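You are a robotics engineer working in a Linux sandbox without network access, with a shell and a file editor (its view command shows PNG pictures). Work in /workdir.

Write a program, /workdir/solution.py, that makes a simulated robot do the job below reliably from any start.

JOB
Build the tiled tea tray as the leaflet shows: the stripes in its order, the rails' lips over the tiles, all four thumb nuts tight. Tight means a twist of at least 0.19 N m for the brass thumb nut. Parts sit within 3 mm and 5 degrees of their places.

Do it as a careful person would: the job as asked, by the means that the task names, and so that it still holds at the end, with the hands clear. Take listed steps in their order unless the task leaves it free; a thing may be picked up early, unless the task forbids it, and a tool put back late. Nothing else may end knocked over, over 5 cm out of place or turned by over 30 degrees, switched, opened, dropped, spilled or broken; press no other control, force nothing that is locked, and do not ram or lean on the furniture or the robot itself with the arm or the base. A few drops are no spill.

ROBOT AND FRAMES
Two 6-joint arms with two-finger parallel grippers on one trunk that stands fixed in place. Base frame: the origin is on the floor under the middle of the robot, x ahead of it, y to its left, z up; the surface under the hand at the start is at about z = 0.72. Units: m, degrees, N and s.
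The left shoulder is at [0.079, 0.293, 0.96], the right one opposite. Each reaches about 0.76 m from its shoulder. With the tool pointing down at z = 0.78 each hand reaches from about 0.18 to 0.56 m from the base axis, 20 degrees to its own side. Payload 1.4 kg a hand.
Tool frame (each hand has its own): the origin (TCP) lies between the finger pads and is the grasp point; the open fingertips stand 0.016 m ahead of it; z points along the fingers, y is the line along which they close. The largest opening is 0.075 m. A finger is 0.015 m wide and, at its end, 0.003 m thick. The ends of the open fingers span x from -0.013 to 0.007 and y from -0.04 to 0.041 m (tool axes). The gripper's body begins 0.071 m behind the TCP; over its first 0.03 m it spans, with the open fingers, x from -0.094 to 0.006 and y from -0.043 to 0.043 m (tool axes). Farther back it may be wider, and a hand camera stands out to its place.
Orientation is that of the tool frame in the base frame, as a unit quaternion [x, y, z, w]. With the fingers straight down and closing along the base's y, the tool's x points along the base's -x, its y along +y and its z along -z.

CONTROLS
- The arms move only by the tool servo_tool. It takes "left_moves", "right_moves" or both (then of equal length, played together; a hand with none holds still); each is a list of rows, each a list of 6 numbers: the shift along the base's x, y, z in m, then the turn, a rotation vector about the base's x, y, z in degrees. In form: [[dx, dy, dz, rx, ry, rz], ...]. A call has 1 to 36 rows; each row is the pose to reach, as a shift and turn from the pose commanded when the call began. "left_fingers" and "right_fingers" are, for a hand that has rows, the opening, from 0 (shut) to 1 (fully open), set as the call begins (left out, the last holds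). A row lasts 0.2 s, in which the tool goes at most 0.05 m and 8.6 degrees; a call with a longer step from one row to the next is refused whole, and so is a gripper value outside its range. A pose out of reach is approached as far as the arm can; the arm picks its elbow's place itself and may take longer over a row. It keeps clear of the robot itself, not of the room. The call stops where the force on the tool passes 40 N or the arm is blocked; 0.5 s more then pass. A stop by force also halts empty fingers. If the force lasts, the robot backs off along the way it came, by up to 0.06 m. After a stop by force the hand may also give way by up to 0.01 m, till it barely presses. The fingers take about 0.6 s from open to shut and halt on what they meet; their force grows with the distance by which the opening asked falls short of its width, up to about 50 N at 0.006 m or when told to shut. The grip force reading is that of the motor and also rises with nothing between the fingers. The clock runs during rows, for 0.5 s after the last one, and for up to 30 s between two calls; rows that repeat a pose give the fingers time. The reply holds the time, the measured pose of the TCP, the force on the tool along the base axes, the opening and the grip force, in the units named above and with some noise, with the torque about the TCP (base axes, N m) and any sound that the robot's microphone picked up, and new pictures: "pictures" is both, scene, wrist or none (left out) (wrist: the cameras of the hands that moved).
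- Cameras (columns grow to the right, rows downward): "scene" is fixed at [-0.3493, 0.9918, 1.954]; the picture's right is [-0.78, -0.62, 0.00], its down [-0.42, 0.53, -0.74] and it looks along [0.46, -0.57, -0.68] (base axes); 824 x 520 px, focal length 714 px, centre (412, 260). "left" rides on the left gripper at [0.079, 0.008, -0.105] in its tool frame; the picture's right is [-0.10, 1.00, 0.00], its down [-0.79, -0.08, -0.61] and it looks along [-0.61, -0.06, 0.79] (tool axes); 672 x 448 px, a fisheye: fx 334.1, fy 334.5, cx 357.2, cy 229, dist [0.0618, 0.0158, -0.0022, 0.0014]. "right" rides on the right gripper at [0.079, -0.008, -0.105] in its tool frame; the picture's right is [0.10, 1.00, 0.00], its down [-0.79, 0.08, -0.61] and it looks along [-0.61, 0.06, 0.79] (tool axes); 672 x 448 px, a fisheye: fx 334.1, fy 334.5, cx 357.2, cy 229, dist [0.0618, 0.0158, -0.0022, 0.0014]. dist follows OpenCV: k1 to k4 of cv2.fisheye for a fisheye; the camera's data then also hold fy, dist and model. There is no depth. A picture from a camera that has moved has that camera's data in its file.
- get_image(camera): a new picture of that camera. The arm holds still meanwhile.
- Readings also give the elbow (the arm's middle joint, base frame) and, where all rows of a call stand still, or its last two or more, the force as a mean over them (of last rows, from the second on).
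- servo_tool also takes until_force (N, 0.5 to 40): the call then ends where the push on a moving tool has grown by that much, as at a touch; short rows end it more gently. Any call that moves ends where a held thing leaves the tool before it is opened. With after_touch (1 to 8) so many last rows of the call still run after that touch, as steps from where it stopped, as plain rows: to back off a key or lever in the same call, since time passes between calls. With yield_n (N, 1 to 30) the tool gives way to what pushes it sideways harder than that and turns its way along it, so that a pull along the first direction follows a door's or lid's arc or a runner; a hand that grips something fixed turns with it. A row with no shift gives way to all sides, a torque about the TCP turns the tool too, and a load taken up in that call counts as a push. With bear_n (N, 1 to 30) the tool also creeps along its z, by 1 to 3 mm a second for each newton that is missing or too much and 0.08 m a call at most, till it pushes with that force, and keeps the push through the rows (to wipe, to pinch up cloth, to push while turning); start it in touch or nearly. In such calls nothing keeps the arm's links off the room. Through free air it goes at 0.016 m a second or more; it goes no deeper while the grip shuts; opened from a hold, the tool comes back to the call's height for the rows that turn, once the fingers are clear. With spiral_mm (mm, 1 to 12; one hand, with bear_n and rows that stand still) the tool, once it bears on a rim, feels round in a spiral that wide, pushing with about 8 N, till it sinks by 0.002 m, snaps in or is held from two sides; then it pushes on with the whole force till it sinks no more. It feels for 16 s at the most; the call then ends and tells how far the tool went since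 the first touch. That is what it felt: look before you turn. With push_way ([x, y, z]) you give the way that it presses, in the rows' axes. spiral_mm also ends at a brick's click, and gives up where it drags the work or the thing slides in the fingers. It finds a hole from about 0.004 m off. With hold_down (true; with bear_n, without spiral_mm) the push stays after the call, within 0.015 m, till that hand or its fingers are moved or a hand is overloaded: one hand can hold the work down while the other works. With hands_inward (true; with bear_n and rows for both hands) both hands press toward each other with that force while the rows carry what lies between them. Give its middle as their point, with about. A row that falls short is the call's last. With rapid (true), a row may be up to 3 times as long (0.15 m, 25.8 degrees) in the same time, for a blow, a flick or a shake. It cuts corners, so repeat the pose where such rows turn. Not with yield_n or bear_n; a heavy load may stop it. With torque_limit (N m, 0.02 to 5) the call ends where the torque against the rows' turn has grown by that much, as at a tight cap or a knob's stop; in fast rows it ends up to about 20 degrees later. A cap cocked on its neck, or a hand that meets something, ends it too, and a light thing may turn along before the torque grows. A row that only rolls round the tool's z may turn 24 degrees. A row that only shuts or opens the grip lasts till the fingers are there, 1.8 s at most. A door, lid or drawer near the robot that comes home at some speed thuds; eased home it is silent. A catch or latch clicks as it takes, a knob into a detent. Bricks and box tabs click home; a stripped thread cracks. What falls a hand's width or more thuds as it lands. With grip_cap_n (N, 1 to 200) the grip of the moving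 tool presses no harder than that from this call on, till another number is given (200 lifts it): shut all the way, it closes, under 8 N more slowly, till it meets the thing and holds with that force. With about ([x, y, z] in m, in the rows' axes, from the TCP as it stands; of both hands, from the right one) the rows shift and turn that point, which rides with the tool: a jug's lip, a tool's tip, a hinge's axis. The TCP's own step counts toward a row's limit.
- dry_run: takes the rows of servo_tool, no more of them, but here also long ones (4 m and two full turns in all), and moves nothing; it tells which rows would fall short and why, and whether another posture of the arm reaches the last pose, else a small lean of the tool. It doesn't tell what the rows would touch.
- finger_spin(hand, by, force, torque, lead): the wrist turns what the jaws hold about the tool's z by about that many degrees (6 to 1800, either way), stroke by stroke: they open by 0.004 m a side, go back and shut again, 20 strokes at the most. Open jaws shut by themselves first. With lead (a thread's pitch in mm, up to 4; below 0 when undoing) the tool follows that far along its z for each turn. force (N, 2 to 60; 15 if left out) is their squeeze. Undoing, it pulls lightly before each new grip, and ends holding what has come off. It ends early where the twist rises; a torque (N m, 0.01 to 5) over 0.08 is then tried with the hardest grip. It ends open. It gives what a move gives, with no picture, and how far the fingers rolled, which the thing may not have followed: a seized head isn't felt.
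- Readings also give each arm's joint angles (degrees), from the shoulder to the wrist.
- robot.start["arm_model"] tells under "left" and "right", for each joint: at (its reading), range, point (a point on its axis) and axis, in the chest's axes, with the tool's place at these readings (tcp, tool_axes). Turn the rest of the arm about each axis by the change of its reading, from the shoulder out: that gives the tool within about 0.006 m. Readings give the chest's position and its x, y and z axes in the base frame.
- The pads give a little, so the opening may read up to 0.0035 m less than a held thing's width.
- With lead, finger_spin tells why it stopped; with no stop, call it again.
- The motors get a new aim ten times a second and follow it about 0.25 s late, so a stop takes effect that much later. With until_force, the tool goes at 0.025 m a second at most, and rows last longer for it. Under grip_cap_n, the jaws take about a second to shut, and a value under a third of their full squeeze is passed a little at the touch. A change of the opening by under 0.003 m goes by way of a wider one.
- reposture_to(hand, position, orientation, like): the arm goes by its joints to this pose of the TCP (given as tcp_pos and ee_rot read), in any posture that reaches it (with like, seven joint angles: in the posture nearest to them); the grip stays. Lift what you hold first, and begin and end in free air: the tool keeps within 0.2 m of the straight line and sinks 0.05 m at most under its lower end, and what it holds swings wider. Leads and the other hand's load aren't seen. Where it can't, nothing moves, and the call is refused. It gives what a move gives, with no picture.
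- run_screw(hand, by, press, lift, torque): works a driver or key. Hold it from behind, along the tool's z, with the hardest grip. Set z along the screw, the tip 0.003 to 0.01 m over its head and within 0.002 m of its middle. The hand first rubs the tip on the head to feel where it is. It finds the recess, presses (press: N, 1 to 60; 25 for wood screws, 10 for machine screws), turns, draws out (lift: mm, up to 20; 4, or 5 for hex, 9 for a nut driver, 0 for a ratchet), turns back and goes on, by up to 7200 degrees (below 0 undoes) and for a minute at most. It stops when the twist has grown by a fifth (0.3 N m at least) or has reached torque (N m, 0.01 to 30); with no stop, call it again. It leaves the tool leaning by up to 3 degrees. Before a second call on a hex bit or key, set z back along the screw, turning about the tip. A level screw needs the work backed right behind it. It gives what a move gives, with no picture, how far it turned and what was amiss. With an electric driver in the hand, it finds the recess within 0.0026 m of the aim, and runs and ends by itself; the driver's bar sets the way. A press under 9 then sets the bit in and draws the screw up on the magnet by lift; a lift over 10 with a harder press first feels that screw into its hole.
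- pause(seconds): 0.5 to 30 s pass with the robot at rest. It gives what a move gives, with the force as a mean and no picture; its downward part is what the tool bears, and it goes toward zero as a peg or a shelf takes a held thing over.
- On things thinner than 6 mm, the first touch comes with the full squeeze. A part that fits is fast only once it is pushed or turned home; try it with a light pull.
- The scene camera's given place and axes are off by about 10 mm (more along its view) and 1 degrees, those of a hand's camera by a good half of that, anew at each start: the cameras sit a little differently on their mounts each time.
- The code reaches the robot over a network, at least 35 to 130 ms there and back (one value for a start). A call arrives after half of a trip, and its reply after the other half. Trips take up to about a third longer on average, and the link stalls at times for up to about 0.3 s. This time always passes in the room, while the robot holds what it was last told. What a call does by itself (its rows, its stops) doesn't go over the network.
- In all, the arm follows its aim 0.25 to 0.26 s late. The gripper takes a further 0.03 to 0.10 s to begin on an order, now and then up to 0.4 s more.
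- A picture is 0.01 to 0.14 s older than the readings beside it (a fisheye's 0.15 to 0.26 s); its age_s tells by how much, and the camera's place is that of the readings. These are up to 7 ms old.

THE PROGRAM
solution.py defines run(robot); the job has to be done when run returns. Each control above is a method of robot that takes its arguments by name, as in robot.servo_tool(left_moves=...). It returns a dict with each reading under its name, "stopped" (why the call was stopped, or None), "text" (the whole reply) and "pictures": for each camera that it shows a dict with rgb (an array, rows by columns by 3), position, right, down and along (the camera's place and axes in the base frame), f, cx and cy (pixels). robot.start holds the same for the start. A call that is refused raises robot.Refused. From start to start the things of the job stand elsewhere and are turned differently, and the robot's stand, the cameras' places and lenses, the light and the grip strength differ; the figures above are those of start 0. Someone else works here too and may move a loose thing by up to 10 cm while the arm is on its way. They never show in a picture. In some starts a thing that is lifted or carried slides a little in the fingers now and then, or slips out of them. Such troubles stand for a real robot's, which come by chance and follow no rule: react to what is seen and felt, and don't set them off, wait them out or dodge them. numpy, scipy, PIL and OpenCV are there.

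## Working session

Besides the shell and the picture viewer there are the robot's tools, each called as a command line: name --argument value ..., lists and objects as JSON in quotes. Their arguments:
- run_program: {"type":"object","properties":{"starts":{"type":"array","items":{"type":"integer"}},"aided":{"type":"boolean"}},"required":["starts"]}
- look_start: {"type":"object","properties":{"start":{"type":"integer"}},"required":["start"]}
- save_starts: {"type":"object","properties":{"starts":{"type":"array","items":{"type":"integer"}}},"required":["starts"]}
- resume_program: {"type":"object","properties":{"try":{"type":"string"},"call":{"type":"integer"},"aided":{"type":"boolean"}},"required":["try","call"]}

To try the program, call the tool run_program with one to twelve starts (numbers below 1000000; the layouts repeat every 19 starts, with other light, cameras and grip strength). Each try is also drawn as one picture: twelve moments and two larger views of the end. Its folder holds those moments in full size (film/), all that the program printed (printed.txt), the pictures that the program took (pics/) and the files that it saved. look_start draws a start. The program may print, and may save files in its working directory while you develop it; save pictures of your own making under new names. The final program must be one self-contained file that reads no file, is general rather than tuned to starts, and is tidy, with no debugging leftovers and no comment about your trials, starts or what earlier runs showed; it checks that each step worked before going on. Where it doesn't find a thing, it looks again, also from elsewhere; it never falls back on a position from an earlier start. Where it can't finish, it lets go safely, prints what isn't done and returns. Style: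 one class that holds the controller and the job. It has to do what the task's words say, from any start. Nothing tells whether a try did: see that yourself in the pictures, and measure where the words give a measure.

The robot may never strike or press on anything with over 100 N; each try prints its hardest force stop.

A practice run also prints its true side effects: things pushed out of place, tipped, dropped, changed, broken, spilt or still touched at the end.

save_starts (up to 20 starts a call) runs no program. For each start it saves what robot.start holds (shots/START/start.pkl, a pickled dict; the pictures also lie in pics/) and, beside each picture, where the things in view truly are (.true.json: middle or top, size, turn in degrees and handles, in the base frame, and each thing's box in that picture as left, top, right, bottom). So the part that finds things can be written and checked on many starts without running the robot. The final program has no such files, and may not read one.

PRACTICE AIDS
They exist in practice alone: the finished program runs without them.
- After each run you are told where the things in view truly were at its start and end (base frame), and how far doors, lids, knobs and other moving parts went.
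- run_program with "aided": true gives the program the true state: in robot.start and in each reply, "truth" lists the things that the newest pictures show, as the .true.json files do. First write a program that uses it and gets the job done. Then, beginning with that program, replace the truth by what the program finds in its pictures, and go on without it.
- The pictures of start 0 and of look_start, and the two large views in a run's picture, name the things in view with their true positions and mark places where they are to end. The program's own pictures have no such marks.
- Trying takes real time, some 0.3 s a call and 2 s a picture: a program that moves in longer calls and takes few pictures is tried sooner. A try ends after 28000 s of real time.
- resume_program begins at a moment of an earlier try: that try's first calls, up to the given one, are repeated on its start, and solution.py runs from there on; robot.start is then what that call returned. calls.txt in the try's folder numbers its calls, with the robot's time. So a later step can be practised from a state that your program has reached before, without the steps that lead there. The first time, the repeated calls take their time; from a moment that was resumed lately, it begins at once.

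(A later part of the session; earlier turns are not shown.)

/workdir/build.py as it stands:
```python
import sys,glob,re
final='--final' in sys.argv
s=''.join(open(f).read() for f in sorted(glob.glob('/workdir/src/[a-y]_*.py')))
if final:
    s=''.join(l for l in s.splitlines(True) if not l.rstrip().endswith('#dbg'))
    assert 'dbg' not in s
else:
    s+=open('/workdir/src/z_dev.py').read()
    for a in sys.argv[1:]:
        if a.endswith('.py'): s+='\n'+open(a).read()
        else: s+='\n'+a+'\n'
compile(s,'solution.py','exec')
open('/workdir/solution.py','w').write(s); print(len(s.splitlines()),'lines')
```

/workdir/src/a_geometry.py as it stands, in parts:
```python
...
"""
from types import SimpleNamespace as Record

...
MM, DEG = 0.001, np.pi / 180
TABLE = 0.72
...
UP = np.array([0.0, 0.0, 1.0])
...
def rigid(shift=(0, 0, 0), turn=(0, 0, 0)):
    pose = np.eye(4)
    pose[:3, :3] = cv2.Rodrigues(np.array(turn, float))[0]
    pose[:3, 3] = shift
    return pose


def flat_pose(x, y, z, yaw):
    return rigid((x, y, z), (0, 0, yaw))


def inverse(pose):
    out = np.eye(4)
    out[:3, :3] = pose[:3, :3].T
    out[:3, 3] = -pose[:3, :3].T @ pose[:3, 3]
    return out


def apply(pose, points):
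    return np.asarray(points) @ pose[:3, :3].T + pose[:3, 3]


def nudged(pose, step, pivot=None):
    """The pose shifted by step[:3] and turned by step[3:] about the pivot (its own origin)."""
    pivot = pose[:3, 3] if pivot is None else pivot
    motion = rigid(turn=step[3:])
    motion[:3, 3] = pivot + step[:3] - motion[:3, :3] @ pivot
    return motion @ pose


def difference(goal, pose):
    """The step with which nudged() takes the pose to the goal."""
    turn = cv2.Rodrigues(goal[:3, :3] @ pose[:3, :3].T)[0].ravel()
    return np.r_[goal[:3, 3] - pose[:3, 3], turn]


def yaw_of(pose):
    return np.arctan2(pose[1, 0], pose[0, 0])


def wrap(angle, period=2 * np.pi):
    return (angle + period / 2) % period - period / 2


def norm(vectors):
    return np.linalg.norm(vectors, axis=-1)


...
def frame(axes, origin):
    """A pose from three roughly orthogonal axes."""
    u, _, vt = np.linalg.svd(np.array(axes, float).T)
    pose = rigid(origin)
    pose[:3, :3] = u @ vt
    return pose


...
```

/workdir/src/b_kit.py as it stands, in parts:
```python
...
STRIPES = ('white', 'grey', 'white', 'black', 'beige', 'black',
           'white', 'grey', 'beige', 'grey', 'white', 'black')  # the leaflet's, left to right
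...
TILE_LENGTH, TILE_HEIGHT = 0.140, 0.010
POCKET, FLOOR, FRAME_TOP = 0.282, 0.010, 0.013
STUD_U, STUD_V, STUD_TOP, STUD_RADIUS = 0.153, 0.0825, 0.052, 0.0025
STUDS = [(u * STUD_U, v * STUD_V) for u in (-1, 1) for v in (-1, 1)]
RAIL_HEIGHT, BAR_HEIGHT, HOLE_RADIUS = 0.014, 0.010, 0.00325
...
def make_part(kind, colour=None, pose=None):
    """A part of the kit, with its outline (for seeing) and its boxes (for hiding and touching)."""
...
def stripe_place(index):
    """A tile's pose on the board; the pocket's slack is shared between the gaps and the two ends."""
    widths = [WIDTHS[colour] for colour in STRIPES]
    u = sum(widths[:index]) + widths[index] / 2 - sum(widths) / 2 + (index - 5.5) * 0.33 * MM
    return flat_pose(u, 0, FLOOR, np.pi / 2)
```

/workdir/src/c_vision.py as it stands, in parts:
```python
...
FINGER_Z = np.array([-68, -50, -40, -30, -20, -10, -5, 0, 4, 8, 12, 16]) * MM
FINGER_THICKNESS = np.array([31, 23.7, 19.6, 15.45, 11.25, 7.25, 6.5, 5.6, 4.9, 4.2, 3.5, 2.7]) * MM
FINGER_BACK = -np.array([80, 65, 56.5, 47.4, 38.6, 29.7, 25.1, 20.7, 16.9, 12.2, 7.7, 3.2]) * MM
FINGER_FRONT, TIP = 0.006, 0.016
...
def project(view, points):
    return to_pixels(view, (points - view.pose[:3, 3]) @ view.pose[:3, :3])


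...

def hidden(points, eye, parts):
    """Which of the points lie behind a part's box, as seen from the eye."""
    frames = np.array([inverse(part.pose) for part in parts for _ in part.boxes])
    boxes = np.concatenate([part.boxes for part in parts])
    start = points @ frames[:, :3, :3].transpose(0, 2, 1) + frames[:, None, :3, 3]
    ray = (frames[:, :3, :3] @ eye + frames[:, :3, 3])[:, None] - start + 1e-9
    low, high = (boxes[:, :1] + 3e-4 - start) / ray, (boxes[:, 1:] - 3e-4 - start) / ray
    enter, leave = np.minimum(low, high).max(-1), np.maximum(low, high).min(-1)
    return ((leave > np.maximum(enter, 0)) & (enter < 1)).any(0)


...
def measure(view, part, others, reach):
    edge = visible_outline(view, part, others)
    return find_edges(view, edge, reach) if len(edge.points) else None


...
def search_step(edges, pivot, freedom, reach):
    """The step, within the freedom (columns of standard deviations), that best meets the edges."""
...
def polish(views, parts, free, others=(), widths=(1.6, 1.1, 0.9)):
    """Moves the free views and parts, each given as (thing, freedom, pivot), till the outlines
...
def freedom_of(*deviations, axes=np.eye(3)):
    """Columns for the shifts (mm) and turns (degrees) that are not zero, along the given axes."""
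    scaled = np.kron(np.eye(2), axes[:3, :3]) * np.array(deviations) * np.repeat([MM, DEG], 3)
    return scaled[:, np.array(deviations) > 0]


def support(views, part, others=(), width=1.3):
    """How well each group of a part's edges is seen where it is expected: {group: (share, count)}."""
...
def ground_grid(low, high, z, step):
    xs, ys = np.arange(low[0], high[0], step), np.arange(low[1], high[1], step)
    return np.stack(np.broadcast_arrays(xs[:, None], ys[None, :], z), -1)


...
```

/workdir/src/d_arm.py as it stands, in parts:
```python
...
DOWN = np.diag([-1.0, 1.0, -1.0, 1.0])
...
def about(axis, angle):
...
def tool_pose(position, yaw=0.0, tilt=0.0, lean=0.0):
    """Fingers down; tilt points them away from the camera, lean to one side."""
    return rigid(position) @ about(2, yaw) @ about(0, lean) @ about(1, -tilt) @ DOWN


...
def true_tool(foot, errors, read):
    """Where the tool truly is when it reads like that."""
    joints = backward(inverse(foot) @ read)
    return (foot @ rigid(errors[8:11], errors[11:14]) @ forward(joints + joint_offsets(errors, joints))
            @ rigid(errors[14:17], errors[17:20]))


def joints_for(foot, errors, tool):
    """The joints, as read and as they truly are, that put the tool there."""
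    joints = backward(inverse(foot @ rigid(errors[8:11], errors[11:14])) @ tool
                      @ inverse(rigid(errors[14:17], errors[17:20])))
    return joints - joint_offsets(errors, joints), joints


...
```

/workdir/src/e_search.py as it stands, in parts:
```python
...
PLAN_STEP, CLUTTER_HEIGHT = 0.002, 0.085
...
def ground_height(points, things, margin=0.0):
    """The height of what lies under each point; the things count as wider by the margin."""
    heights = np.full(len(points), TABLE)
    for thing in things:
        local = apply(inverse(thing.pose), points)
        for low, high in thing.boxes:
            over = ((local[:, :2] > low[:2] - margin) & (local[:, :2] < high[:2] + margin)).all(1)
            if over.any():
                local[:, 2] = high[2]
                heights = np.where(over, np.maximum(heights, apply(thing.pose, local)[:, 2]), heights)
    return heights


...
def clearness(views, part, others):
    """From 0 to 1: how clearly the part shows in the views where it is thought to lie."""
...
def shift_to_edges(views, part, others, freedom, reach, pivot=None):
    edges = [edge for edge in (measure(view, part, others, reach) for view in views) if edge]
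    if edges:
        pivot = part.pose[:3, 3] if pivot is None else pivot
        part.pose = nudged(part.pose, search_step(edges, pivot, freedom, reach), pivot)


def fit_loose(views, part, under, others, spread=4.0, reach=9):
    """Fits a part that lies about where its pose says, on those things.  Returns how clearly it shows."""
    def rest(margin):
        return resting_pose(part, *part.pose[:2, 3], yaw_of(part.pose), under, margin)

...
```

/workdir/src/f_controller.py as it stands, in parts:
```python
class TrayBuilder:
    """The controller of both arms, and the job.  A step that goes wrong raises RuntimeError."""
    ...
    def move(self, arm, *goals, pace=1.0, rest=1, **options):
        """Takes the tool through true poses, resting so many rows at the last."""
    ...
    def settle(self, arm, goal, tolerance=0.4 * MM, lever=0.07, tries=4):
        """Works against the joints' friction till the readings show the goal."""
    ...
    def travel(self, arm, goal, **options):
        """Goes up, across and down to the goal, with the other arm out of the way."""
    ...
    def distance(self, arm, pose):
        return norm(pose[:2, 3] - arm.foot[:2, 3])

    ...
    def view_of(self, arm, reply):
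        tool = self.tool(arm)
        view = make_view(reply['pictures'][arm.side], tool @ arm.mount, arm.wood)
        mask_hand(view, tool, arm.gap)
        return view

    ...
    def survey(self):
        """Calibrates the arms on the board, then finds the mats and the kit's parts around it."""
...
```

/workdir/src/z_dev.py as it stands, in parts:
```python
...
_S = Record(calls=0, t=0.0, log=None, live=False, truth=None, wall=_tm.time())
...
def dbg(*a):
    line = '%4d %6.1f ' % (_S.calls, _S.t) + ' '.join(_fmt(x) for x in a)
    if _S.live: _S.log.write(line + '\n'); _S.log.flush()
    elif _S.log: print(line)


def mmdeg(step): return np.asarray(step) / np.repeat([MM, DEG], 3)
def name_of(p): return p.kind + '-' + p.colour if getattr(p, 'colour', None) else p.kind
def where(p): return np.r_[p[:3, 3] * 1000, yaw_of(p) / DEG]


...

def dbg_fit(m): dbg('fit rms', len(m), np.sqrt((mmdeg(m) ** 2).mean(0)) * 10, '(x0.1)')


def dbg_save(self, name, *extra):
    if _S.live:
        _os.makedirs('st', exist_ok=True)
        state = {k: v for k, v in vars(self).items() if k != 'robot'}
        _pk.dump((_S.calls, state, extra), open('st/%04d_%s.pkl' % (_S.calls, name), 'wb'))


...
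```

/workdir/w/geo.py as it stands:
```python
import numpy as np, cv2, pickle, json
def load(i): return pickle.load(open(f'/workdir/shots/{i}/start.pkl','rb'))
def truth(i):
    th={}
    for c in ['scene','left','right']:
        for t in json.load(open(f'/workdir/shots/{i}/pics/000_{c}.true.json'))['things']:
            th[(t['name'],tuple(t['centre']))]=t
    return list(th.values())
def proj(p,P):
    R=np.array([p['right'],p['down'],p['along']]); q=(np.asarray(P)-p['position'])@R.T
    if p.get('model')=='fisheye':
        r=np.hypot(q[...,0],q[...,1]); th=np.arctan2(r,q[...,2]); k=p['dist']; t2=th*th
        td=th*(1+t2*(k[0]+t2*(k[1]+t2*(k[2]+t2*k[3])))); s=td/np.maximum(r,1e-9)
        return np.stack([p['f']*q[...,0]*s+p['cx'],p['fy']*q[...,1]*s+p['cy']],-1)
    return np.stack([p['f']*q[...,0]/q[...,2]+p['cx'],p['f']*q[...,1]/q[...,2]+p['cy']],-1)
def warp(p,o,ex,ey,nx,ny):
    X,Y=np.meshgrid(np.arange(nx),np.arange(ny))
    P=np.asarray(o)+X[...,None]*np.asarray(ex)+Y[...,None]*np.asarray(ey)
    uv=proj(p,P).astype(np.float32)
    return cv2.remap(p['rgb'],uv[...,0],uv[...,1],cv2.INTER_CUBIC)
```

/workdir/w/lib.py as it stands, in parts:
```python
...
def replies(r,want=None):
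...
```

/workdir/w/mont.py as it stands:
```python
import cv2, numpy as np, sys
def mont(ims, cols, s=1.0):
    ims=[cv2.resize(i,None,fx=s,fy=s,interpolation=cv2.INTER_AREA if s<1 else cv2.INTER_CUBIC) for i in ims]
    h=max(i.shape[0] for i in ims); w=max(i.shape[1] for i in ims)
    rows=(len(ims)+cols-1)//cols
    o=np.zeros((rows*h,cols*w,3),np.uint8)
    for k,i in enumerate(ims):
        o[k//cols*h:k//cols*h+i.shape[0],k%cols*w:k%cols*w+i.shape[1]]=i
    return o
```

View /workdir/w/a.png

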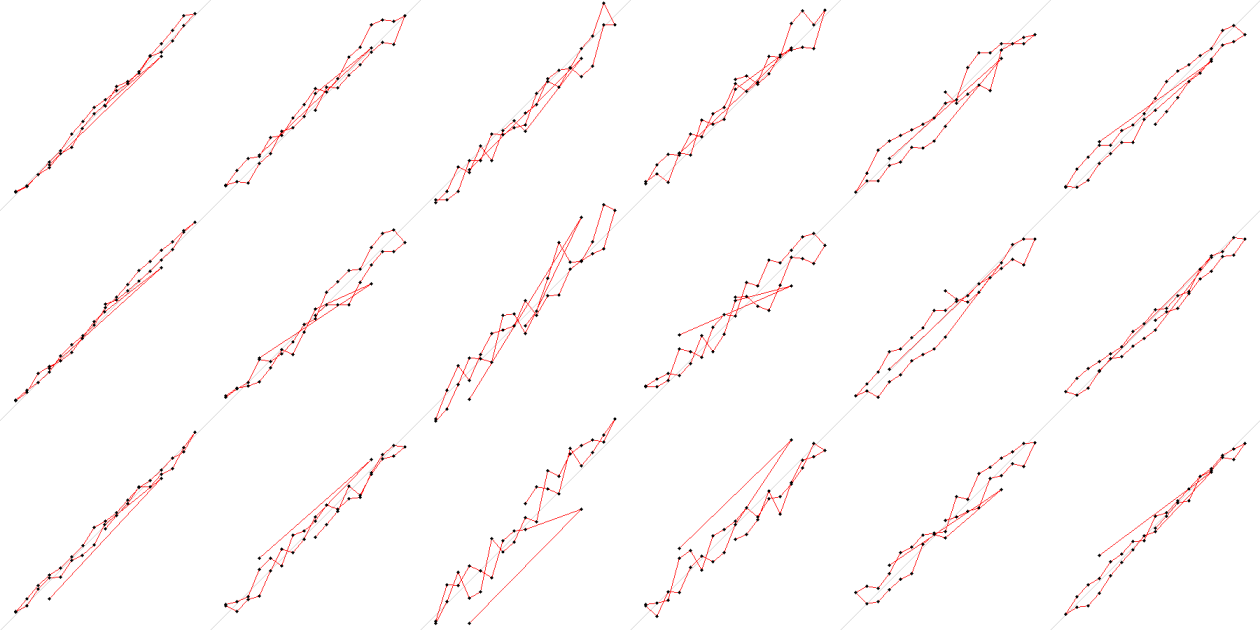

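```bash
cd /workdir && sed -n 3,42p runs/006_start7/log.txt | cut -c1-130 | awk '{print $1,$9,$10,$11,$12,$13,$14,$15}' | head -42; python - <<'E'
import sys; sys.path.insert(0,'w')
from lib import *
R=replies('006_start7',[]); print(R[10][2]['text'])
E
```

```text
3 lag [-1.5 2.3 1.0 0.3 0.3 0.1]
4 lag [-0.2 0.9 0.7 0.1 0.0 -0.1]
5 lag [0.2 0.0 0.4 -0.0 -0.3 -0.3]
6 lag [-0.5 -0.7 -0.1 -0.0 -0.3 -0.2]
7 lag [0.9 0.1 0.8 0.0 -0.4 -0.2]
8 lag [0.6 -0.2 0.8 -0.1 -0.2 -0.2]
9 lag [0.7 -0.4 -0.1 -0.1 -0.2 -0.2]
10 lag [-0.1 -0.8 -0.7 -0.3 -0.4 -0.3]
11 lag [0.7 0.2 0.7 -0.0 -0.5 -0.2]
12 lag [0.3 0.9 0.0 -0.0 -0.1 0.1]
13 lag [-1.2 0.5 -1.2 -0.1 0.3 0.0]
14 lag [-1.3 0.3 -1.2 -0.2 0.3 0.2]
15 lag [-1.0 0.3 -0.1 -0.2 0.1 0.2]
16 lag [-1.2 0.9 -0.2 -0.2 0.3 0.0]
17 lag [-0.9 0.5 -1.0 -0.2 0.2 0.1]
18 lag [-1.3 0.5 -0.5 -0.1 0.4 0.0]
19 lag [-1.6 0.4 -0.5 -0.0 0.2 0.2]
20 lag [-1.3 0.4 -0.1 0.1 0.4 0.1]
21 lag [-1.6 -0.0 0.1 0.0 0.3 0.2]
22 lag [-1.1 0.7 -0.4 0.2 0.1 0.1]
23 lag [-1.5 0.4 -0.1 0.1 0.3 0.2]
24 lag [-1.5 0.1 -0.7 0.1 0.6 0.2]
25 lag [-1.7 -0.5 -1.2 -0.0 0.4 0.3]
26 lag [-1.3 0.2 -0.8 -0.0 0.3 0.3]
27 lag [-0.7 0.6 0.1 0.0 0.2 0.3]
28 lag [-0.6 0.6 0.1 0.0 0.2 0.3]
29 lag [-0.6 0.6 0.1 0.0 0.2 0.3]
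30 lag [-0.6 0.6 0.1 0.0 0.2 0.3]
31 lag [0.1 0.4 0.6 0.0 0.1 0.0]
32 lag [-0.4 0.3 0.6 -0.2 -0.1 0.0]
33 lag [-0.5 -0.2 0.4 -0.1 -0.1 0.0]
34 lag [0.8 -0.7 0.9 -0.2 -0.3 -0.0]
35 lag [0.8 -0.7 1.1 -0.2 -0.1 -0.2]
36 lag [0.0 -1.0 0.4 -0.2 -0.3 -0.2]
37 lag [-0.0 -0.5 -0.2 -0.3 -0.2 -0.2]
38 lag [0.8 -0.2 0.6 -0.3 -0.2 -0.2]
39 lag [-0.4 -1.7 -0.1 0.0 -0.2 -0.1]
40 lag [-0.6 0.2 0.6 -0.1 0.3 0.0]
40       
File       
t: 16.0
left_tcp_pos: [0.2604, 0.4813, 0.9523]
left_ee_rot: [-0.358, 0.93, 0.033, 0.083]
left_force: [-0.1, -0.1, 0.4]
left_moment: [0.03, 0.0, 0.0]
left_finger_gap: 0.0752
left_finger_force: 0.1
left_joint angles: [-42.0, 0.1, 0.0, 109.9, 59.9, 90.1, 0.1]
left_elbow: [0.0717, 0.314, 1.2257]
right_tcp_pos: [0.3985, -0.0975, 0.8359]
right_ee_rot: [-0.023, 1.0, -0.009, 0.009]
right_force: [2.3, 1.2, -0.1]
right_moment: [-0.07, 0.02, -0.01]
right_finger_gap: 0.0749
right_finger_force: 0.1
right_joint angles: [28.6, 41.1, 0.0, 81.7, 56.8, 91.3, 26.0]
right_elbow: [0.2296, -0.2104, 1.1554]
right joints allow a turn about the tool's z of: [90.0, -150.0]
chest position: [-0.0001, -0.0001, 0.96]
chest axes: [[1.0, 0.0, 0.0], [0.0, 1.0, 0.0], [0.0, 0.0, 1.0]]
```

```bash
cd /workdir && cat > src/e_touch.py <<'E'


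# ---------------------------------------------------------------- grips
# A grip is the tool's pose in the part's frame.

GRIP_DEPTH = {'tile': 0.005, 'rail': 0.0055, 'bar': 0.006, 'nut': 0.008}
HOVER, PLAY = 0.026, 0.0055


def grip_width(part):
    return part.size[1] + 0.005 * (part.kind == 'rail')


def symmetries(part):
    """The turns after which the part looks the same."""
    return about(2, np.linspace(0, 2 * np.pi, {'rail': 1, 'nut': 24}.get(part.kind, 2), endpoint=False))


def grips_on(part):
    """Ways to hold a part: their poses and costs, and whether they are square enough to fit it with."""
    reach = {'tile': 0.06, 'rail': 0.08, 'bar': 0.06, 'nut': 0.0}[part.kind]
    best = {'tile': 0.025}.get(part.kind, 0.0)
    skews = {'tile': (0, -14, 14, -28, 28), 'rail': (0, 180)}.get(part.kind, (0,))
    width, poses, costs, square = grip_width(part), [], [], []
    for tilt, lean, skew in itertools.product((0, 8, 16, 24, 32), (0, -7, 7, -14, 14), skews):
        slope = width * abs(np.sin(lean * DEG))
        if slope < 0.0045:
            pose = tool_pose((0, 0, 0), skew * DEG, tilt * DEG, lean * DEG)
            straight = lean == 0 and skew % 180 == 0
            depth = GRIP_DEPTH[part.kind] if straight else min(part.size[2] - 0.002, 0.008)
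            height = part.size[2] - depth + 0.003 * np.sin(tilt * DEG) + slope / 2 + PLAY * abs(np.sin(lean * DEG))
            for offset in np.arange(-reach, reach + MM, 0.012 if part.kind != 'rail' else 0.02):
                pose[:3, 3] = (offset, (width - part.size[1]) / 2, height) - TIP * pose[:3, 2]
                poses.append(pose.copy())
                costs.append(((offset - best) / 0.05) ** 2 + (offset / 0.055) ** 4 + (tilt / 20) ** 2
                             + abs(lean) / 6 + abs(wrap(skew, 180)) / 7)
                square.append(straight and tilt <= {'tile': 24, 'nut': 0}.get(part.kind, 16))
    return Record(poses=np.array(poses), costs=np.array(costs), square=np.array(square))


def hand_points(gap):
    """Points on the hand's lower faces, in the tool's frame: of the fingertips, and of the rest."""
    z = np.r_[TIP:0.003:-0.003, 0.0:-0.066:-0.005]
    thickness, back = np.interp(z, FINGER_Z, FINGER_THICKNESS), np.interp(z, FINGER_Z, FINGER_BACK)
    front = np.full_like(z, FINGER_FRONT)
    fingers = np.vstack([np.c_[x, side * (gap / 2 + y), z] for side in (-1, 1) for x, y in (
        (front, thickness), (back, 0 * z + MM), ((front + back) / 2, thickness * 0.6))])
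    body = ground_grid((-0.094, -0.05), (0.01, 0.051), -0.068, 0.0125).reshape(-1, 3)
    camera = ground_grid((0.03, -0.02), (0.111, 0.021), -0.088, 0.02).reshape(-1, 3)
    return fingers[fingers[:, 2] > 0.002], np.vstack([fingers[fingers[:, 2] <= 0.002], body, camera])


def hand_clear(tools, gap, things):
    """For a stack of tool poses: whether the hand stays clear of the things and the table."""
    clear = np.ones(len(tools), bool)
    for points, beside, above in zip(hand_points(gap), (0.0012, 0.004), (0.0004, 0.003)):
        if clear.any():
            world = (points @ tools[clear, :3, :3].transpose(0, 2, 1) + tools[clear, None, :3, 3]).reshape(-1, 3)
            low = world[:, 2] < TABLE + CLUTTER_HEIGHT + above
            free = ~low
            free[low] = world[low, 2] > ground_height(world[low], things, beside) + above
            clear[clear] = free.reshape(-1, len(points)).all(1)
    return clear


def footprint(part, margin=0.0):
    """Points all over the underside of a part, in its frame."""
    half = np.array([part.size[0], grip_width(part)]) / 2 + margin
    xs, ys = (np.linspace(-h, h, int(h / 0.002) + 2) for h in half)
    return np.stack(np.broadcast_arrays(xs[:, None], ys + (grip_width(part) - part.size[1]) / 2, 0.0), -1).reshape(-1, 3)


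def level_spot(part, x, y, yaw, things):
    """The pose in which the part would lie level there, with room round it, or None."""
    pose = flat_pose(x, y, 0, yaw)
    spots = footprint(part, 0.009)
    heights = ground_height(apply(pose, spots), things)
    pose[2, 3] = heights.max()
    carried = spots[heights > pose[2, 3] - 0.001, :2]
    needed = np.minimum(part.size[:2] * (0.25, 0.4) + 0.004, 0.06) if part.kind != 'nut' else part.size[:2] / 2
    if (carried.max(0) > needed).all() and (carried.min(0) < -needed).all() and len(carried) > 0.4 * len(spots):
        return pose
    return None
E
cat > src/g_handling.py <<'E'

    # ------------------------------------------------------------ looking

    def others(self, *parts):
        """Everything that the hand could meet, apart from those parts."""
        held = [arm.held for arm in self.arms.values()]
        return [thing for thing in self.things() + self.mats + self.clutter
                if not any(thing is part for part in (*parts, *held))]

    def look(self, arm, reply=None, focus=None):
        """Corrects the tool's pose on a picture, and measures the held part and the loose ones nearby.
        The focus is a part that may lie a few millimetres off; it gets its merit noted."""
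        view = self.view_of(arm, reply or self.move(arm, rest=2, picture=True))
        if arm.held:
            self.fit_held(arm, view)
            mask_part(view, arm.held)
        tcp = self.tool(arm)[:3, 3]
        near = [thing for thing in self.things() if thing is not arm.held
                and norm(thing.pose[:3, 3] - tcp) < 0.17 + thing.size[0] / 2]
        edges = [edge for edge in (measure(view, thing, [t for t in near if t is not thing], 10) for thing in near) if edge]
        if edges:
            view.pose = nudged(view.pose, -search_step(edges, tcp, freedom_of(2, 2, 1.2, 0.3, 0.3, 0.4), 10), tcp)
        if focus:
            focus.merit = fit_loose([view], focus, self.others(focus), [t for t in near if t is not focus], 2.0, 12)
        loose = [thing for thing in near if thing.kind != 'board' and (thing is focus or not thing.fitted)]
        free = [(view, freedom_of(2, 2, 1.0, 0.3, 0.3, 0.4), tcp)]
        free += [(part, freedom_of(1.5, 1.5, 0.3, 0.3, 0.15, 0.6, axes=part.pose), part.pose[:3, 3].copy()) for part in loose]
        before = [part.pose for part in loose]
        polish([view], near, free, widths=(2.2, 1.4, 1.0))
        for part, pose in zip(loose, before):
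            if part is not focus and clearness([view], part, [t for t in near if t is not part]) < 0.5:
                part.pose = pose
        old = self.tool(arm)  #dbg
        arm.fix = view.pose @ inverse(true_tool(arm.foot, arm.errors, arm.read) @ arm.mount)
        if arm.held:
            arm.held.pose = self.tool(arm) @ arm.grip
        dbg_look(self, arm, view, old, focus, near)  #dbg
        return view

    def fit_held(self, arm, view):
        """Measures how the held part sits in the fingers."""
        part, tool = arm.held, self.tool(arm)
        pivot, turns = apply(tool, (0, 0, TIP - 0.003)), part.kind != 'nut'
        part.pose = tool @ arm.grip
        shift_to_edges([view], part, [], freedom_of(1.5, 0.6, 0.6, 0, 1.0, 0.5 * turns, axes=part.pose), 8, pivot)
        polish([view], [part], [(part, freedom_of(1.5, 0.6, 0.5, 0.3, 0.8, 0.5 * turns, axes=part.pose), pivot)])
        part.merit = clearness([view], part, [])
        arm.grip = inverse(tool) @ part.pose

    # ------------------------------------------------------------ planning

    def strain(self, arm, part, pose, grips, opening=None, turns=None):
        """What each grip costs the arm on the part at that pose (infinite where it can't be had), and
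        the best turn of the part for it.  With an opening, the hand must also stay clear of things."""
        turns = symmetries(part) if turns is None else turns
        tools = pose @ turns[:, None] @ grips
        room = np.minimum(self.room(arm, tools), self.room(arm, rigid(HOVER * UP) @ tools) + 3 * DEG)
        joints = joints_for(arm.foot, arm.errors, tools)[0]
        costs = np.where(room > 1.5 * DEG, np.maximum(1 - room / (12 * DEG), 0) * 2 + (joints[..., 5] / 2) ** 2, np.inf)
        if opening is not None:
            open_to = np.isfinite(costs)
            costs[open_to] += np.where(hand_clear(tools[open_to], opening, self.others(part)), 0, np.inf)
        return costs.min(0), turns[costs.argmin(0)]

    def carries(self, arm, part, start, goal, grips, careful=True):
        """The cheapest way for the arm to take the part from one pose to another, or None."""
        opening = grip_width(part) + 2 * PLAY if careful else None
        costs, turns = self.strain(arm, part, start, grips.poses, opening)
        good = np.flatnonzero(np.isfinite(costs))
        if not len(good):
            return None
        more, last = self.strain(arm, part, goal, grips.poses[good], opening and opening - PLAY)
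        total = grips.costs[good] + costs[good] + more
        best = total.argmin()
        if np.isinf(total[best]):
            return None
        return Record(arm=arm, cost=total[best], turn=turns[good[best]], grip=grips.poses[good[best]], last=last[best])

    def cheapest(self, part, start, goal, grips, careful=True):
        plans = [self.carries(arm, part, start, goal, grips, careful) for arm in self.workers]
        return min(filter(None, plans), key=lambda plan: plan.cost, default=None)

    def staging_spots(self, part):
        """Level poses on the board where the part may be put down for a new grip."""
        things, spots = self.others(part), []
        yaws = (0,) if part.kind == 'nut' else np.arange(0, 2 * np.pi / len(symmetries(part)), 15 * DEG)
        for u, v, yaw in itertools.product(np.arange(-0.1, 0.11, 0.025), (-0.035, 0, 0.035), yaws):
            spot = level_spot(part, *apply(self.board.pose, (u, v, 0))[:2], yaw_of(self.board.pose) + yaw, things)
            if spot is not None and spot[2, 3] < TABLE + FLOOR + TILE_HEIGHT + 0.002:
                spots.append(spot)
        return spots

    def plan_carry(self, part, goal):
        """The next carry on the part's way to the goal: there at once, or to a spot for a new grip."""
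        grips = grips_on(part)
        square = Record(poses=grips.poses[grips.square], costs=grips.costs[grips.square])
        direct = self.cheapest(part, part.pose, goal, square)
        if direct:
            direct.spot = None
            if direct.cost < 4.5:
                return direct
        opening = grip_width(part) + 2 * PLAY
        costs = np.min([self.strain(arm, part, part.pose, grips.poses, opening)[0] for arm in self.workers], 0) + grips.costs
        order = np.argsort(costs)[:min(np.isfinite(costs).sum(), 80)]
        if not len(order):
            return None
        first, routes = Record(poses=grips.poses[order], costs=grips.costs[order]), []
        for spot in self.staging_spots(part):
            legs = [self.cheapest(part, part.pose, spot, first, False), self.cheapest(part, spot, goal, square, False)]
            if all(legs):
                routes.append((legs[0].cost + legs[1].cost + 6 * norm((spot - self.board.pose)[:2, 3]), spot))
        for cost, spot in sorted(routes, key=lambda route: route[0])[:20]:
            if direct and direct.cost < cost + 2.5:
                break
            plan = self.cheapest(part, part.pose, spot, first)
            if plan and self.cheapest(part, spot, goal, square):
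                plan.spot = spot
                return plan
        return direct

    # ------------------------------------------------------------ picking and putting

    def pick(self, part, plan):
        """Grips the part as planned and lifts it."""
        arm, width = plan.arm, grip_width(part)

        def grasp(height=0.0):
            return rigid(height * UP) @ part.pose @ plan.turn @ plan.grip

        self.look(arm, self.travel(arm, grasp(HOVER), gap=width + 2 * PLAY, rest=3, picture=True), part)
        if part.merit < 0.3:
            raise RuntimeError(f'the {part.kind} is not where it was')
        self.move(arm, grasp(0.012), grasp(0.001), pace=0.4, rest=2)
        self.look(arm, focus=part)
        self.settle(arm, grasp(), 0.6 * MM)
        self.move(arm, gap=0, rest=3)
        dbg('gripped', name_of(part), 'gap', arm.gap / MM, 'of', width / MM)  #dbg
        arm.held, arm.grip = part, inverse(self.tool(arm)) @ part.pose
        aside = difference(inverse(plan.turn @ plan.grip), arm.grip)
        arm.grip = nudged(inverse(plan.turn @ plan.grip), aside * (1, 0, 1, 0, 1, 0))
        part.fitted = False
        self.look(arm, self.move(arm, rigid(HOVER * UP) @ self.tool(arm), pace=0.4, rest=3, picture=True))

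    def offer(self, arm, goal, height):
        """The tool's pose that holds the part so high over the goal."""
        return rigid(height * UP) @ goal @ inverse(arm.grip)

    def release(self, arm, play=PLAY):
        """Lets go, lifts the hand and measures where the part has come to lie."""
        part, arm.held = arm.held, None
        self.move(arm, gap=grip_width(part) + 2 * play, rest=2)
        return part

    def stage(self, arm, spot):
        """Lays the held part down at the spot."""
        self.look(arm, self.travel(arm, self.offer(arm, spot, 0.015), rest=3, picture=True))
        self.move(arm, self.offer(arm, spot, 0.001), pace=0.3, rest=2)
        part = self.release(arm)
        part.pose = spot
        self.look(arm, self.move(arm, rigid(HOVER * UP) @ self.tool(arm), rest=3, picture=True), part)

    def fetch(self, part, goal):
        """Gets the part into a hand that can fit it at the goal.  Returns that arm and the goal,
        turned as the part will lie."""
        for _ in range(3):
            plan = self.plan_carry(part, goal)
            if plan is None:
                raise RuntimeError(f'the {part.kind} is out of reach')
            dbg_plan(part, plan)  #dbg
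            self.pick(part, plan)
            turn = plan.last @ inverse(plan.turn)
            if plan.spot is None:
                return plan.arm, goal @ turn
            self.stage(plan.arm, plan.spot @ turn)
        raise RuntimeError(f'no grip on the {part.kind} serves')

    def line_up(self, arm, goal, height, tolerance, looks=3):
        """Holds the part so high over the goal, as exactly as pictures tell."""
        lever = arm.held.size[0] / 2 * (arm.held.kind != 'nut')
        for _ in range(looks):
            self.settle(arm, self.offer(arm, goal, height), tolerance * 0.8, lever)
            self.look(arm)
            step = difference(rigid(height * UP) @ goal, arm.held.pose)
            dbg('line_up', mmdeg(step))  #dbg
            if norm(step[:2]) + lever * abs(step[5]) < tolerance and abs(step[2]) < 1.5 * tolerance:
                return
        self.settle(arm, self.offer(arm, goal, height), tolerance * 0.8, lever)
E
cat > src/h_job.py <<'E'

    # ------------------------------------------------------------ the job

    def choose(self, kind, colour=None):
        """The loose part of that kind that is nearest to an arm."""
        parts = [part for part in self.parts if (part.kind, part.colour) == (kind, colour) and not part.fitted]
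        if not parts:
            raise RuntimeError(f'no {kind} is to be seen')
        return min(parts, key=lambda part: min(self.distance(arm, part.pose) for arm in self.workers))

    def lay_tile(self, index):
        """Lets the tile down beside its neighbour, slides it to its place and drops it the last bit."""
        tile, drop = self.choose('tile', STRIPES[index]), GRIP_DEPTH['tile'] + 0.0015
        arm, goal = self.fetch(tile, rigid(drop * UP) @ self.board.pose @ stripe_place(index))
        goal = rigid(-drop * UP) @ goal
        aside = rigid(self.board.pose[:3, 0] * 0.002 * (index > 0)) @ goal
        self.look(arm, self.travel(arm, self.offer(arm, aside, 0.02), rest=3, picture=True))
        self.move(arm, self.offer(arm, aside, drop), pace=0.3, rest=2)
        self.line_up(arm, goal, drop, 0.7 * MM)
        self.release(arm, 0.003)
        tile.pose = rigid(-(tile.pose[2, 3] - goal[2, 3]) * UP) @ tile.pose
        tile.pose = flat_pose(*tile.pose[:3, 3], yaw_of(tile.pose))
        self.look(arm, self.move(arm, rigid(0.02 * UP) @ self.tool(arm), rest=3, picture=True), tile)
        dbg('TILE', index, mmdeg(difference(inverse(self.board.pose) @ tile.pose, inverse(self.board.pose) @ goal)))  #dbg
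        tile.fitted = True

    def build(self):
        self.survey()
        for index in range(len(STRIPES)):
            dbg_save(self, 'tile%d' % index)  #dbg
            self.lay_tile(index)
E
python - <<'E'
p='/workdir/src/a_geometry.py'; s=open(p).read()
s=s.replace("from types import","import itertools\nfrom types import"); open(p,'w').write(s)
p='/workdir/src/c_vision.py'; s=open(p).read()
s=s.replace('''def hidden(points''','''def mask_part(view, part):
    """Marks the pixels that a part covers."""
    covered = np.zeros_like(view.clear)
    for low, high in part.boxes:
        cuts = np.linspace(low[0], high[0], 2 + int((high[0] - low[0]) / 0.03))
        for ends in zip(cuts, cuts[1:]):
            corners = apply(part.pose, list(itertools.product(ends, (low[1], high[1]), (low[2], high[2]))))
            cv2.fillConvexPoly(covered, cv2.convexHull(np.round(project(view, corners)).astype(np.int32)), 1)
    view.clear = view.clear * (1 - cv2.dilate(covered, np.ones((7, 7), np.uint8)))


def hidden(points''',1); open(p,'w').write(s)
p='/workdir/src/e_search.py'; s=open(p).read()
s=s.replace('''    for thing in things:
        local = apply(inverse(thing.pose), points)
        for low, high in thing.boxes:''','''    if not len(points):
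        return heights
    middle = points[:, :2].mean(0)
    radius = norm(points[:, :2] - middle).max() + 2 * margin
    for thing in things:
        if norm(thing.pose[:2, 3] - middle) > radius + norm(np.abs(thing.boxes).max((0, 1))):
            continue
        local = apply(inverse(thing.pose), points)
        for low, high in thing.boxes:''',1)
open(p,'w').write(s)
p='/workdir/src/z_dev.py'; s=open(p).read()
s=s.replace('''def dbg_fit(m)''','''def dbg_plan(part, plan):
    g = plan.grip @ DOWN
    dbg('PLAN', name_of(part), where(part.pose), plan.arm.side, 'cost', plan.cost, 'off', plan.grip[0, 3] / MM, 'rot', cv2.Rodrigues(g[:3, :3])[0].ravel() / DEG,
        'spot', None if plan.spot is None else where(plan.spot))


def dbg_look(self, arm, view, old, focus, near):
    tool = self.tool(arm); raw = true_tool(arm.foot, arm.errors, arm.read)
    sup = support([view], self.board, [t for t in near if t is not self.board])
    msg = ['look', mmdeg(difference(tool, old)), 'fix', mmdeg(difference(tool, raw))[:3], 'board', ' '.join('%d:%.2f/%d' % (g, a, n) for g, (a, n) in sup.items())]
    if focus: msg += ['focus', focus.merit, where(focus.pose), 'tilt', np.arccos(min(focus.pose[2, 2], 1)) / DEG]
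    if arm.held:
        g = inverse(arm.grip)
        msg += ['held', arm.held.merit, g[:3, 3] / MM, cv2.Rodrigues((g @ about(2, np.pi * (g[0, 0] > 0)) @ DOWN)[:3, :3])[0].ravel() / DEG]
    dbg(*msg)
    if _S.live:
        with open('looks.pkl', 'ab') as f:
            _pk.dump((_S.calls, arm.side, view.pose, arm.wood, tool, arm.gap, [(t.kind, t.colour, t.pose) for t in self.things()]), f)


def dbg_fit(m)''',1)
open(p,'w').write(s)
E
cat > w/u2.py <<'E'
from lib import *
for l in map(int,sys.argv[1:]):
    b=TrayBuilder.__new__(TrayBuilder); vars(b).update(pickle.load(open('w/world%d.pkl'%l,'rb')))
    _S.log=True; print('== layout',l)
    def go(part,goal,lift=0):
        for k in range(3):
            t=time.time(); plan=b.plan_carry(part,rigid(lift*UP)@goal)
            if plan is None: print('   NONE',name_of(part),where(part.pose)); break
            if plan.spot is not None or plan.cost>2.5 or k: dbg_plan(part,plan)
            if time.time()-t>3: print('   time',time.time()-t)
            if plan.spot is None: break
            part.pose=plan.spot
        part.pose=goal; part.fitted=True
    B=b.board.pose
    for i in range(12):
        try: go(b.choose('tile',STRIPES[i]),B@stripe_place(i),.0065)
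        except RuntimeError as e: b.parts.append(make_part('tile',STRIPES[i],B@stripe_place(i))); b.parts[-1].fitted=True
    for v in (-1,1): go(b.choose('rail'),B@flat_pose(0,v*STUD_V,FRAME_TOP,np.pi*(v>0)))
    for u in (-1,1):
        try: go(b.choose('bar'),B@flat_pose(u*STUD_U,0,FRAME_TOP+RAIL_HEIGHT,np.pi/2))
        except RuntimeError: pass
    for u,v in STUDS: go(b.choose('nut'),B@flat_pose(u,v,FRAME_TOP+RAIL_HEIGHT+BAR_HEIGHT,0))
E
python w/u2.py 0 5 | cut -c1-170
```

```text
Traceback (most recent call last):
  File "/workdir/w/u2.py", line 1, in <module>
    from lib import *
  File "/workdir/w/lib.py", line 3, in <module>
    for _f in sorted(glob.glob('/workdir/src/[a-z]_*.py')): exec(compile(open(_f).read(),_f,'exec'))
                                                                 ~~~~~~~^^^^^^^^^^^^^^^^^^^^^^^^^^^
  File "/workdir/src/g_handling.py", line 4
    def others(self, *parts):
IndentationError: unexpected indent
```

```bash
cd /workdir && python - <<'E'
p='w/lib.py'; s=open(p).read()
s=s.replace("""for _f in sorted(glob.glob('/workdir/src/[a-z]_*.py')): exec(compile(open(_f).read(),_f,'exec'))""","""_src=''.join(open(_f).read() for _f in sorted(glob.glob('/workdir/src/[a-z]_*.py'))); open('/tmp/all%d.py'%os.getuid(),'w').write(_src)
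exec(compile(_src,'/tmp/all%d.py'%os.getuid(),'exec'))""")
open(p,'w').write(s)
E
python w/u2.py 0 5 | cut -c13-170
```

```text
Traceback (most recent call last):
  File "/workdir/w/u2.py", line 4, in <module>
    _S.log=True; print('== layout',l)
    ^^
NameError: name '_S' is not defined
```

```bash
cd /workdir && ls src; tail -c 300 src/h_job.py; cat w/lib.py | head -6; grep -n "_S = " /tmp/all*.py
```

```text
a_geometry.py
b_kit.py
c_vision.py
d_arm.py
e_search.py
e_touch.py
f_controller.py
g_handling.py
h_job.py
z_dev.py
index, mmdeg(difference(inverse(self.board.pose) @ tile.pose, inverse(self.board.pose) @ goal)))  #dbg
        tile.fitted = True

    def build(self):
        self.survey()
        for index in range(len(STRIPES)):
            dbg_save(self, 'tile%d' % index)  #dbg
            self.lay_tile(index)
import sys,glob,pickle,json,time,os
sys.path.insert(0,'/workdir/w')
_src=''.join(open(_f).read() for _f in sorted(glob.glob('/workdir/src/[a-z]_*.py'))); open('/tmp/all%d.py'%os.getuid(),'w').write(_src)
exec(compile(_src,'/tmp/all%d.py'%os.getuid(),'exec'))
from mont import mont
from geo import load, truth
1499:_S = Record(calls=0, t=0.0, log=None, live=False, truth=None, wall=_tm.time())
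```

```bash
cd /workdir && echo "S=_S" >> w/lib.py && sed -i 's/_S.log=True/S.log=True/' w/u2.py && python w/u2.py 0 5 | cut -c13-170
```

```text
PLAN tile-grey [600.7 120.7 726.1 -20.8] left cost 1.99 off -6.51 rot [0.0 -24.0 0.0] spot [419.9 -61.5 740.0 -15.1]
5592336654663
PLAN tile-grey [419.9 -61.5 740.0 -15.1] right cost 0.21 off 24.00 rot [0.0 0.0 0.0] spot None
PLAN tile-white [537.7 187.1 728.2 0.9] left cost 0.48 off 9.77 rot [0.0 -8.0 0.0] spot [419.9 -61.5 740.0 74.9]
3080787658691
PLAN tile-white [419.9 -61.5 740.0 74.9] right cost 0.16 off 24.00 rot [0.0 0.0 0.0] spot None
PLAN tile-black [536.8 274.8 727.9 0.9] left cost 0.46 off 9.77 rot [0.0 -8.0 0.0] spot [419.9 -61.5 740.0 74.9]
4844017028809
PLAN tile-black [419.9 -61.5 740.0 74.9] right cost 0.15 off 24.00 rot [0.0 0.0 0.0] spot None
PLAN rail [479.3 -285.0 728.2 -0.3] right cost 0.16 off 0.00 rot [0.0 0.0 0.0] spot [419.9 -61.5 740.0 -15.1]
7029094696045
PLAN rail [419.9 -61.5 740.0 -15.1] left cost 0.32 off -2.23 rot [0.0 -8.0 0.0] spot None
PLAN nut [344.2 -405.1 729.3 -0.1] right cost 0.00 off -0.00 rot [0.0 0.0 0.0] spot [385.0 -36.4 740.0 -90.1]
PLAN nut [385.0 -36.4 740.0 -90.1] left cost 0.22 off -0.00 rot [0.0 0.0 0.0] spot None

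-black [730.73 225.1  719.55 -71.88]
PLAN rail [531.3 -198.0 728.3 -0.9] right cost 0.42 off -22.23 rot [0.0 -8.0 0.0] spot [462.1 31.6 740.0 9.9]
1378555297852
PLAN rail [462.1 31.6 740.0 9.9] left cost 0.36 off 0.00 rot [0.0 0.0 0.0] spot None
PLAN rail [532.3 -140.1 728.2 -0.8] right cost 0.30 off -2.23 rot [0.0 -8.0 0.0] spot [429.5 59.6 740.0 84.9]
0627136230469
PLAN rail [429.5 59.6 740.0 84.9] left cost 1.50 off 24.41 rot [25.1 -0.0 178.2] spot None
PLAN bar [599.8 -323.0 730.0 -0.9] right cost 0.78 off -4.41 rot [0.0 -16.0 0.0] spot [464.4 56.5 740.0 -95.1]
1756992340088
PLAN bar [464.4 56.5 740.0 -95.1] left cost 0.26 off -0.00 rot [0.0 0.0 0.0] spot None
PLAN nut [335.8 -229.1 722.2 0.4] right cost 0.01 off -0.00 rot [0.0 0.0 0.0] spot [425.1 9.8 740.0 -95.1]
PLAN nut [425.1 9.8 740.0 -95.1] left cost 0.00 off -0.00 rot [0.0 0.0 0.0] spot None
PLAN nut [387.2 -423.9 721.3 0.4] right cost 0.01 off -0.00 rot [0.0 0.0 0.0] spot [425.1 9.8 740.0 -95.1]
PLAN nut [425.1 9.8 740.0 -95.1] left cost 0.50 off -0.00 rot [0.0 0.0 0.0] spot None
```

```bash
cd /workdir && cat > w/x3.py <<'E'
def MAIN(b):
    b.survey()
    for index in range(3):
        dbg_save(b, 'tile%d' % index)
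        b.lay_tile(index)
E
python build.py w/x3.py
```

```text
1600 lines
```

run_program --starts '[18,6]' --aided true

```text
start 18: the program ran to its end; ended at 143 s after 33 calls; force stops 0; side effects: none; picture: runs/007_start18/film.png
truly, at the start (base frame, m): walnut base board middle [0.365, 0.001, 0.746], turned -89.0 degrees; wide white tile middle [0.488, 0.241, 0.733], turned -90.0 degrees; narrow grey tile middle [0.587, 0.077, 0.725], turned 86.0 degrees; wide white tile middle [0.637, 0.199, 0.725], turned 18.0 degrees; narrow black tile middle [0.488, 0.328, 0.733], turned -90.0 degrees; wide beige tile middle [0.488, 0.288, 0.733], turned -90.0 degrees; narrow black tile middle [0.332, 0.248, 0.733], turned -90.0 degrees; wide white tile middle [0.332, 0.208, 0.733], turned -90.0 degrees; narrow grey tile middle [0.537, 0.363, 0.733], turned 92.0 degrees; wide beige tile middle [0.332, 0.321, 0.733], turned -90.0 degrees; narrow grey tile middle [0.332, 0.281, 0.733], turned -90.0 degrees; wide white tile middle [0.332, 0.368, 0.733], turned -90.0 degrees; narrow black tile middle [0.235, 0.323, 0.725], turned -3.0 degrees; long rail middle [0.43, -0.23, 0.735], turned 0.0 degrees; handle bar middle [0.5, -0.353, 0.749], turned -90.0 degrees; long rail middle [0.43, -0.288, 0.735], turned 0.0 degrees
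truly, at the end (base frame, m): walnut base board middle [0.365, 0.001, 0.746], turned -89.0 degrees; wide white tile middle [0.488, 0.242, 0.733], turned -90.0 degrees; narrow grey tile middle [0.587, 0.077, 0.725], turned 86.0 degrees; wide white tile middle [0.637, 0.199, 0.725], turned 18.0 degrees; narrow black tile middle [0.488, 0.329, 0.733], turned -90.0 degrees; wide beige tile middle [0.488, 0.289, 0.733], turned -90.0 degrees; narrow black tile middle [0.332, 0.248, 0.733], turned -90.0 degrees; wide white tile middle [0.332, 0.208, 0.733], turned -90.0 degrees; narrow grey tile middle [0.537, 0.363, 0.733], turned 92.0 degrees; wide beige tile middle [0.332, 0.321, 0.733], turned -90.0 degrees; narrow grey tile middle [0.332, 0.281, 0.733], turned -90.0 degrees; wide white tile middle [0.347, 0.373, 0.733], turned -86.0 degrees; narrow black tile middle [0.235, 0.323, 0.725], turned -3.0 degrees; long rail middle [0.43, -0.23, 0.735], turned 0.0 degrees; handle bar middle [0.5, -0.353, 0.749], turned -90.0 degrees; long rail middle [0.43, -0.288, 0.735], turned 0.0 degrees
~~~~~~~^^^^^^^^^^^^^^^^^^^^^^^^^^^^^^^^^^^^^^^^^^^^^^^^^^^^^^^^^
  File "solution.py", line 1114, in travel
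    return self.move(arm, self.lifted(arm, here, height), self.lifted(arm, goal, height), goal, **options)
           ~~~~~~~~~^^^^^^^^^^^^^^^^^^^^^^^^^^^^^^^^^^^^^^^^^^^^^^^^^^^^^^^^^^^^^^^^^^^^^^^^^^^^^^^^^^^^^^
  File "solution.py", line 1082, in move
    return self.servo(arm, commands, **options)
           ~~~~~~~~~~^^^^^^^^^^^^^^^^^^^^^^^^^^
  File "solution.py", line 1071, in servo
    raise RuntimeError(f'the {arm.side} hand was stopped')
RuntimeError: the left hand was stopped

calls 33 t 142.5 wall 258 cpu 49

start 6: the program ran to its end; ended at 210 s after 80 calls; force stops 0; side effects: none; picture: runs/007_start6/film.png
truly, at the start (base frame, m): walnut base board middle [0.37, -0.01, 0.746], turned -90.0 degrees; wide white tile middle [0.488, 0.242, 0.733], turned -90.0 degrees; narrow grey tile middle [0.488, 0.202, 0.733], turned -90.0 degrees; wide white tile middle [0.488, 0.369, 0.733], turned -90.0 degrees; narrow black tile middle [0.488, 0.329, 0.733], turned -90.0 degrees; wide beige tile middle [0.488, 0.289, 0.733], turned -90.0 degrees; narrow black tile middle [0.546, 0.107, 0.725], turned 139.0 degrees; wide white tile middle [0.332, 0.209, 0.733], turned -90.0 degrees; narrow grey tile middle [0.488, 0.409, 0.733], turned -90.0 degrees; wide beige tile middle [0.332, 0.322, 0.733], turned -90.0 degrees; narrow grey tile middle [0.332, 0.282, 0.733], turned -90.0 degrees; wide white tile middle [0.332, 0.369, 0.733], turned -90.0 degrees; narrow black tile middle [0.332, 0.409, 0.733], turned -90.0 degrees; long rail middle [0.43, -0.23, 0.735], turned 0.0 degrees; handle bar middle [0.5, -0.353, 0.749], turned -90.0 degrees; long rail middle [0.43, -0.288, 0.735], turned 0.0 degrees
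truly, at the end (base frame, m): walnut base board middle [0.37, -0.01, 0.746], turned -90.0 degrees; wide white tile middle [0.488, 0.242, 0.733], turned -90.0 degrees; narrow grey tile middle [0.488, 0.202, 0.733], turned -90.0 degrees; wide white tile middle [0.488, 0.369, 0.733], turned -90.0 degrees; narrow black tile middle [0.488, 0.329, 0.733], turned -90.0 degrees; wide beige tile middle [0.488, 0.289, 0.733], turned -90.0 degrees; narrow black tile middle [0.546, 0.107, 0.725], turned 139.0 degrees; wide white tile middle [0.37, 0.069, 0.735], turned -90.0 degrees; narrow grey tile middle [0.488, 0.409, 0.733], turned -90.0 degrees; wide beige tile middle [0.332, 0.322, 0.733], turned -90.0 degrees; narrow grey tile middle [0.369, 0.092, 0.735], turned -90.0 degrees; wide white tile middle [0.37, 0.115, 0.735], turned -90.0 degrees; narrow black tile middle [0.332, 0.409, 0.733], turned -90.0 degrees; long rail middle [0.43, -0.23, 0.735], turned 0.0 degrees; handle bar middle [0.5, -0.353, 0.749], turned -90.0 degrees; long rail middle [0.43, -0.288, 0.735], turned 0.0 degrees
calls 80 t 210.1 wall 427 cpu 54
```

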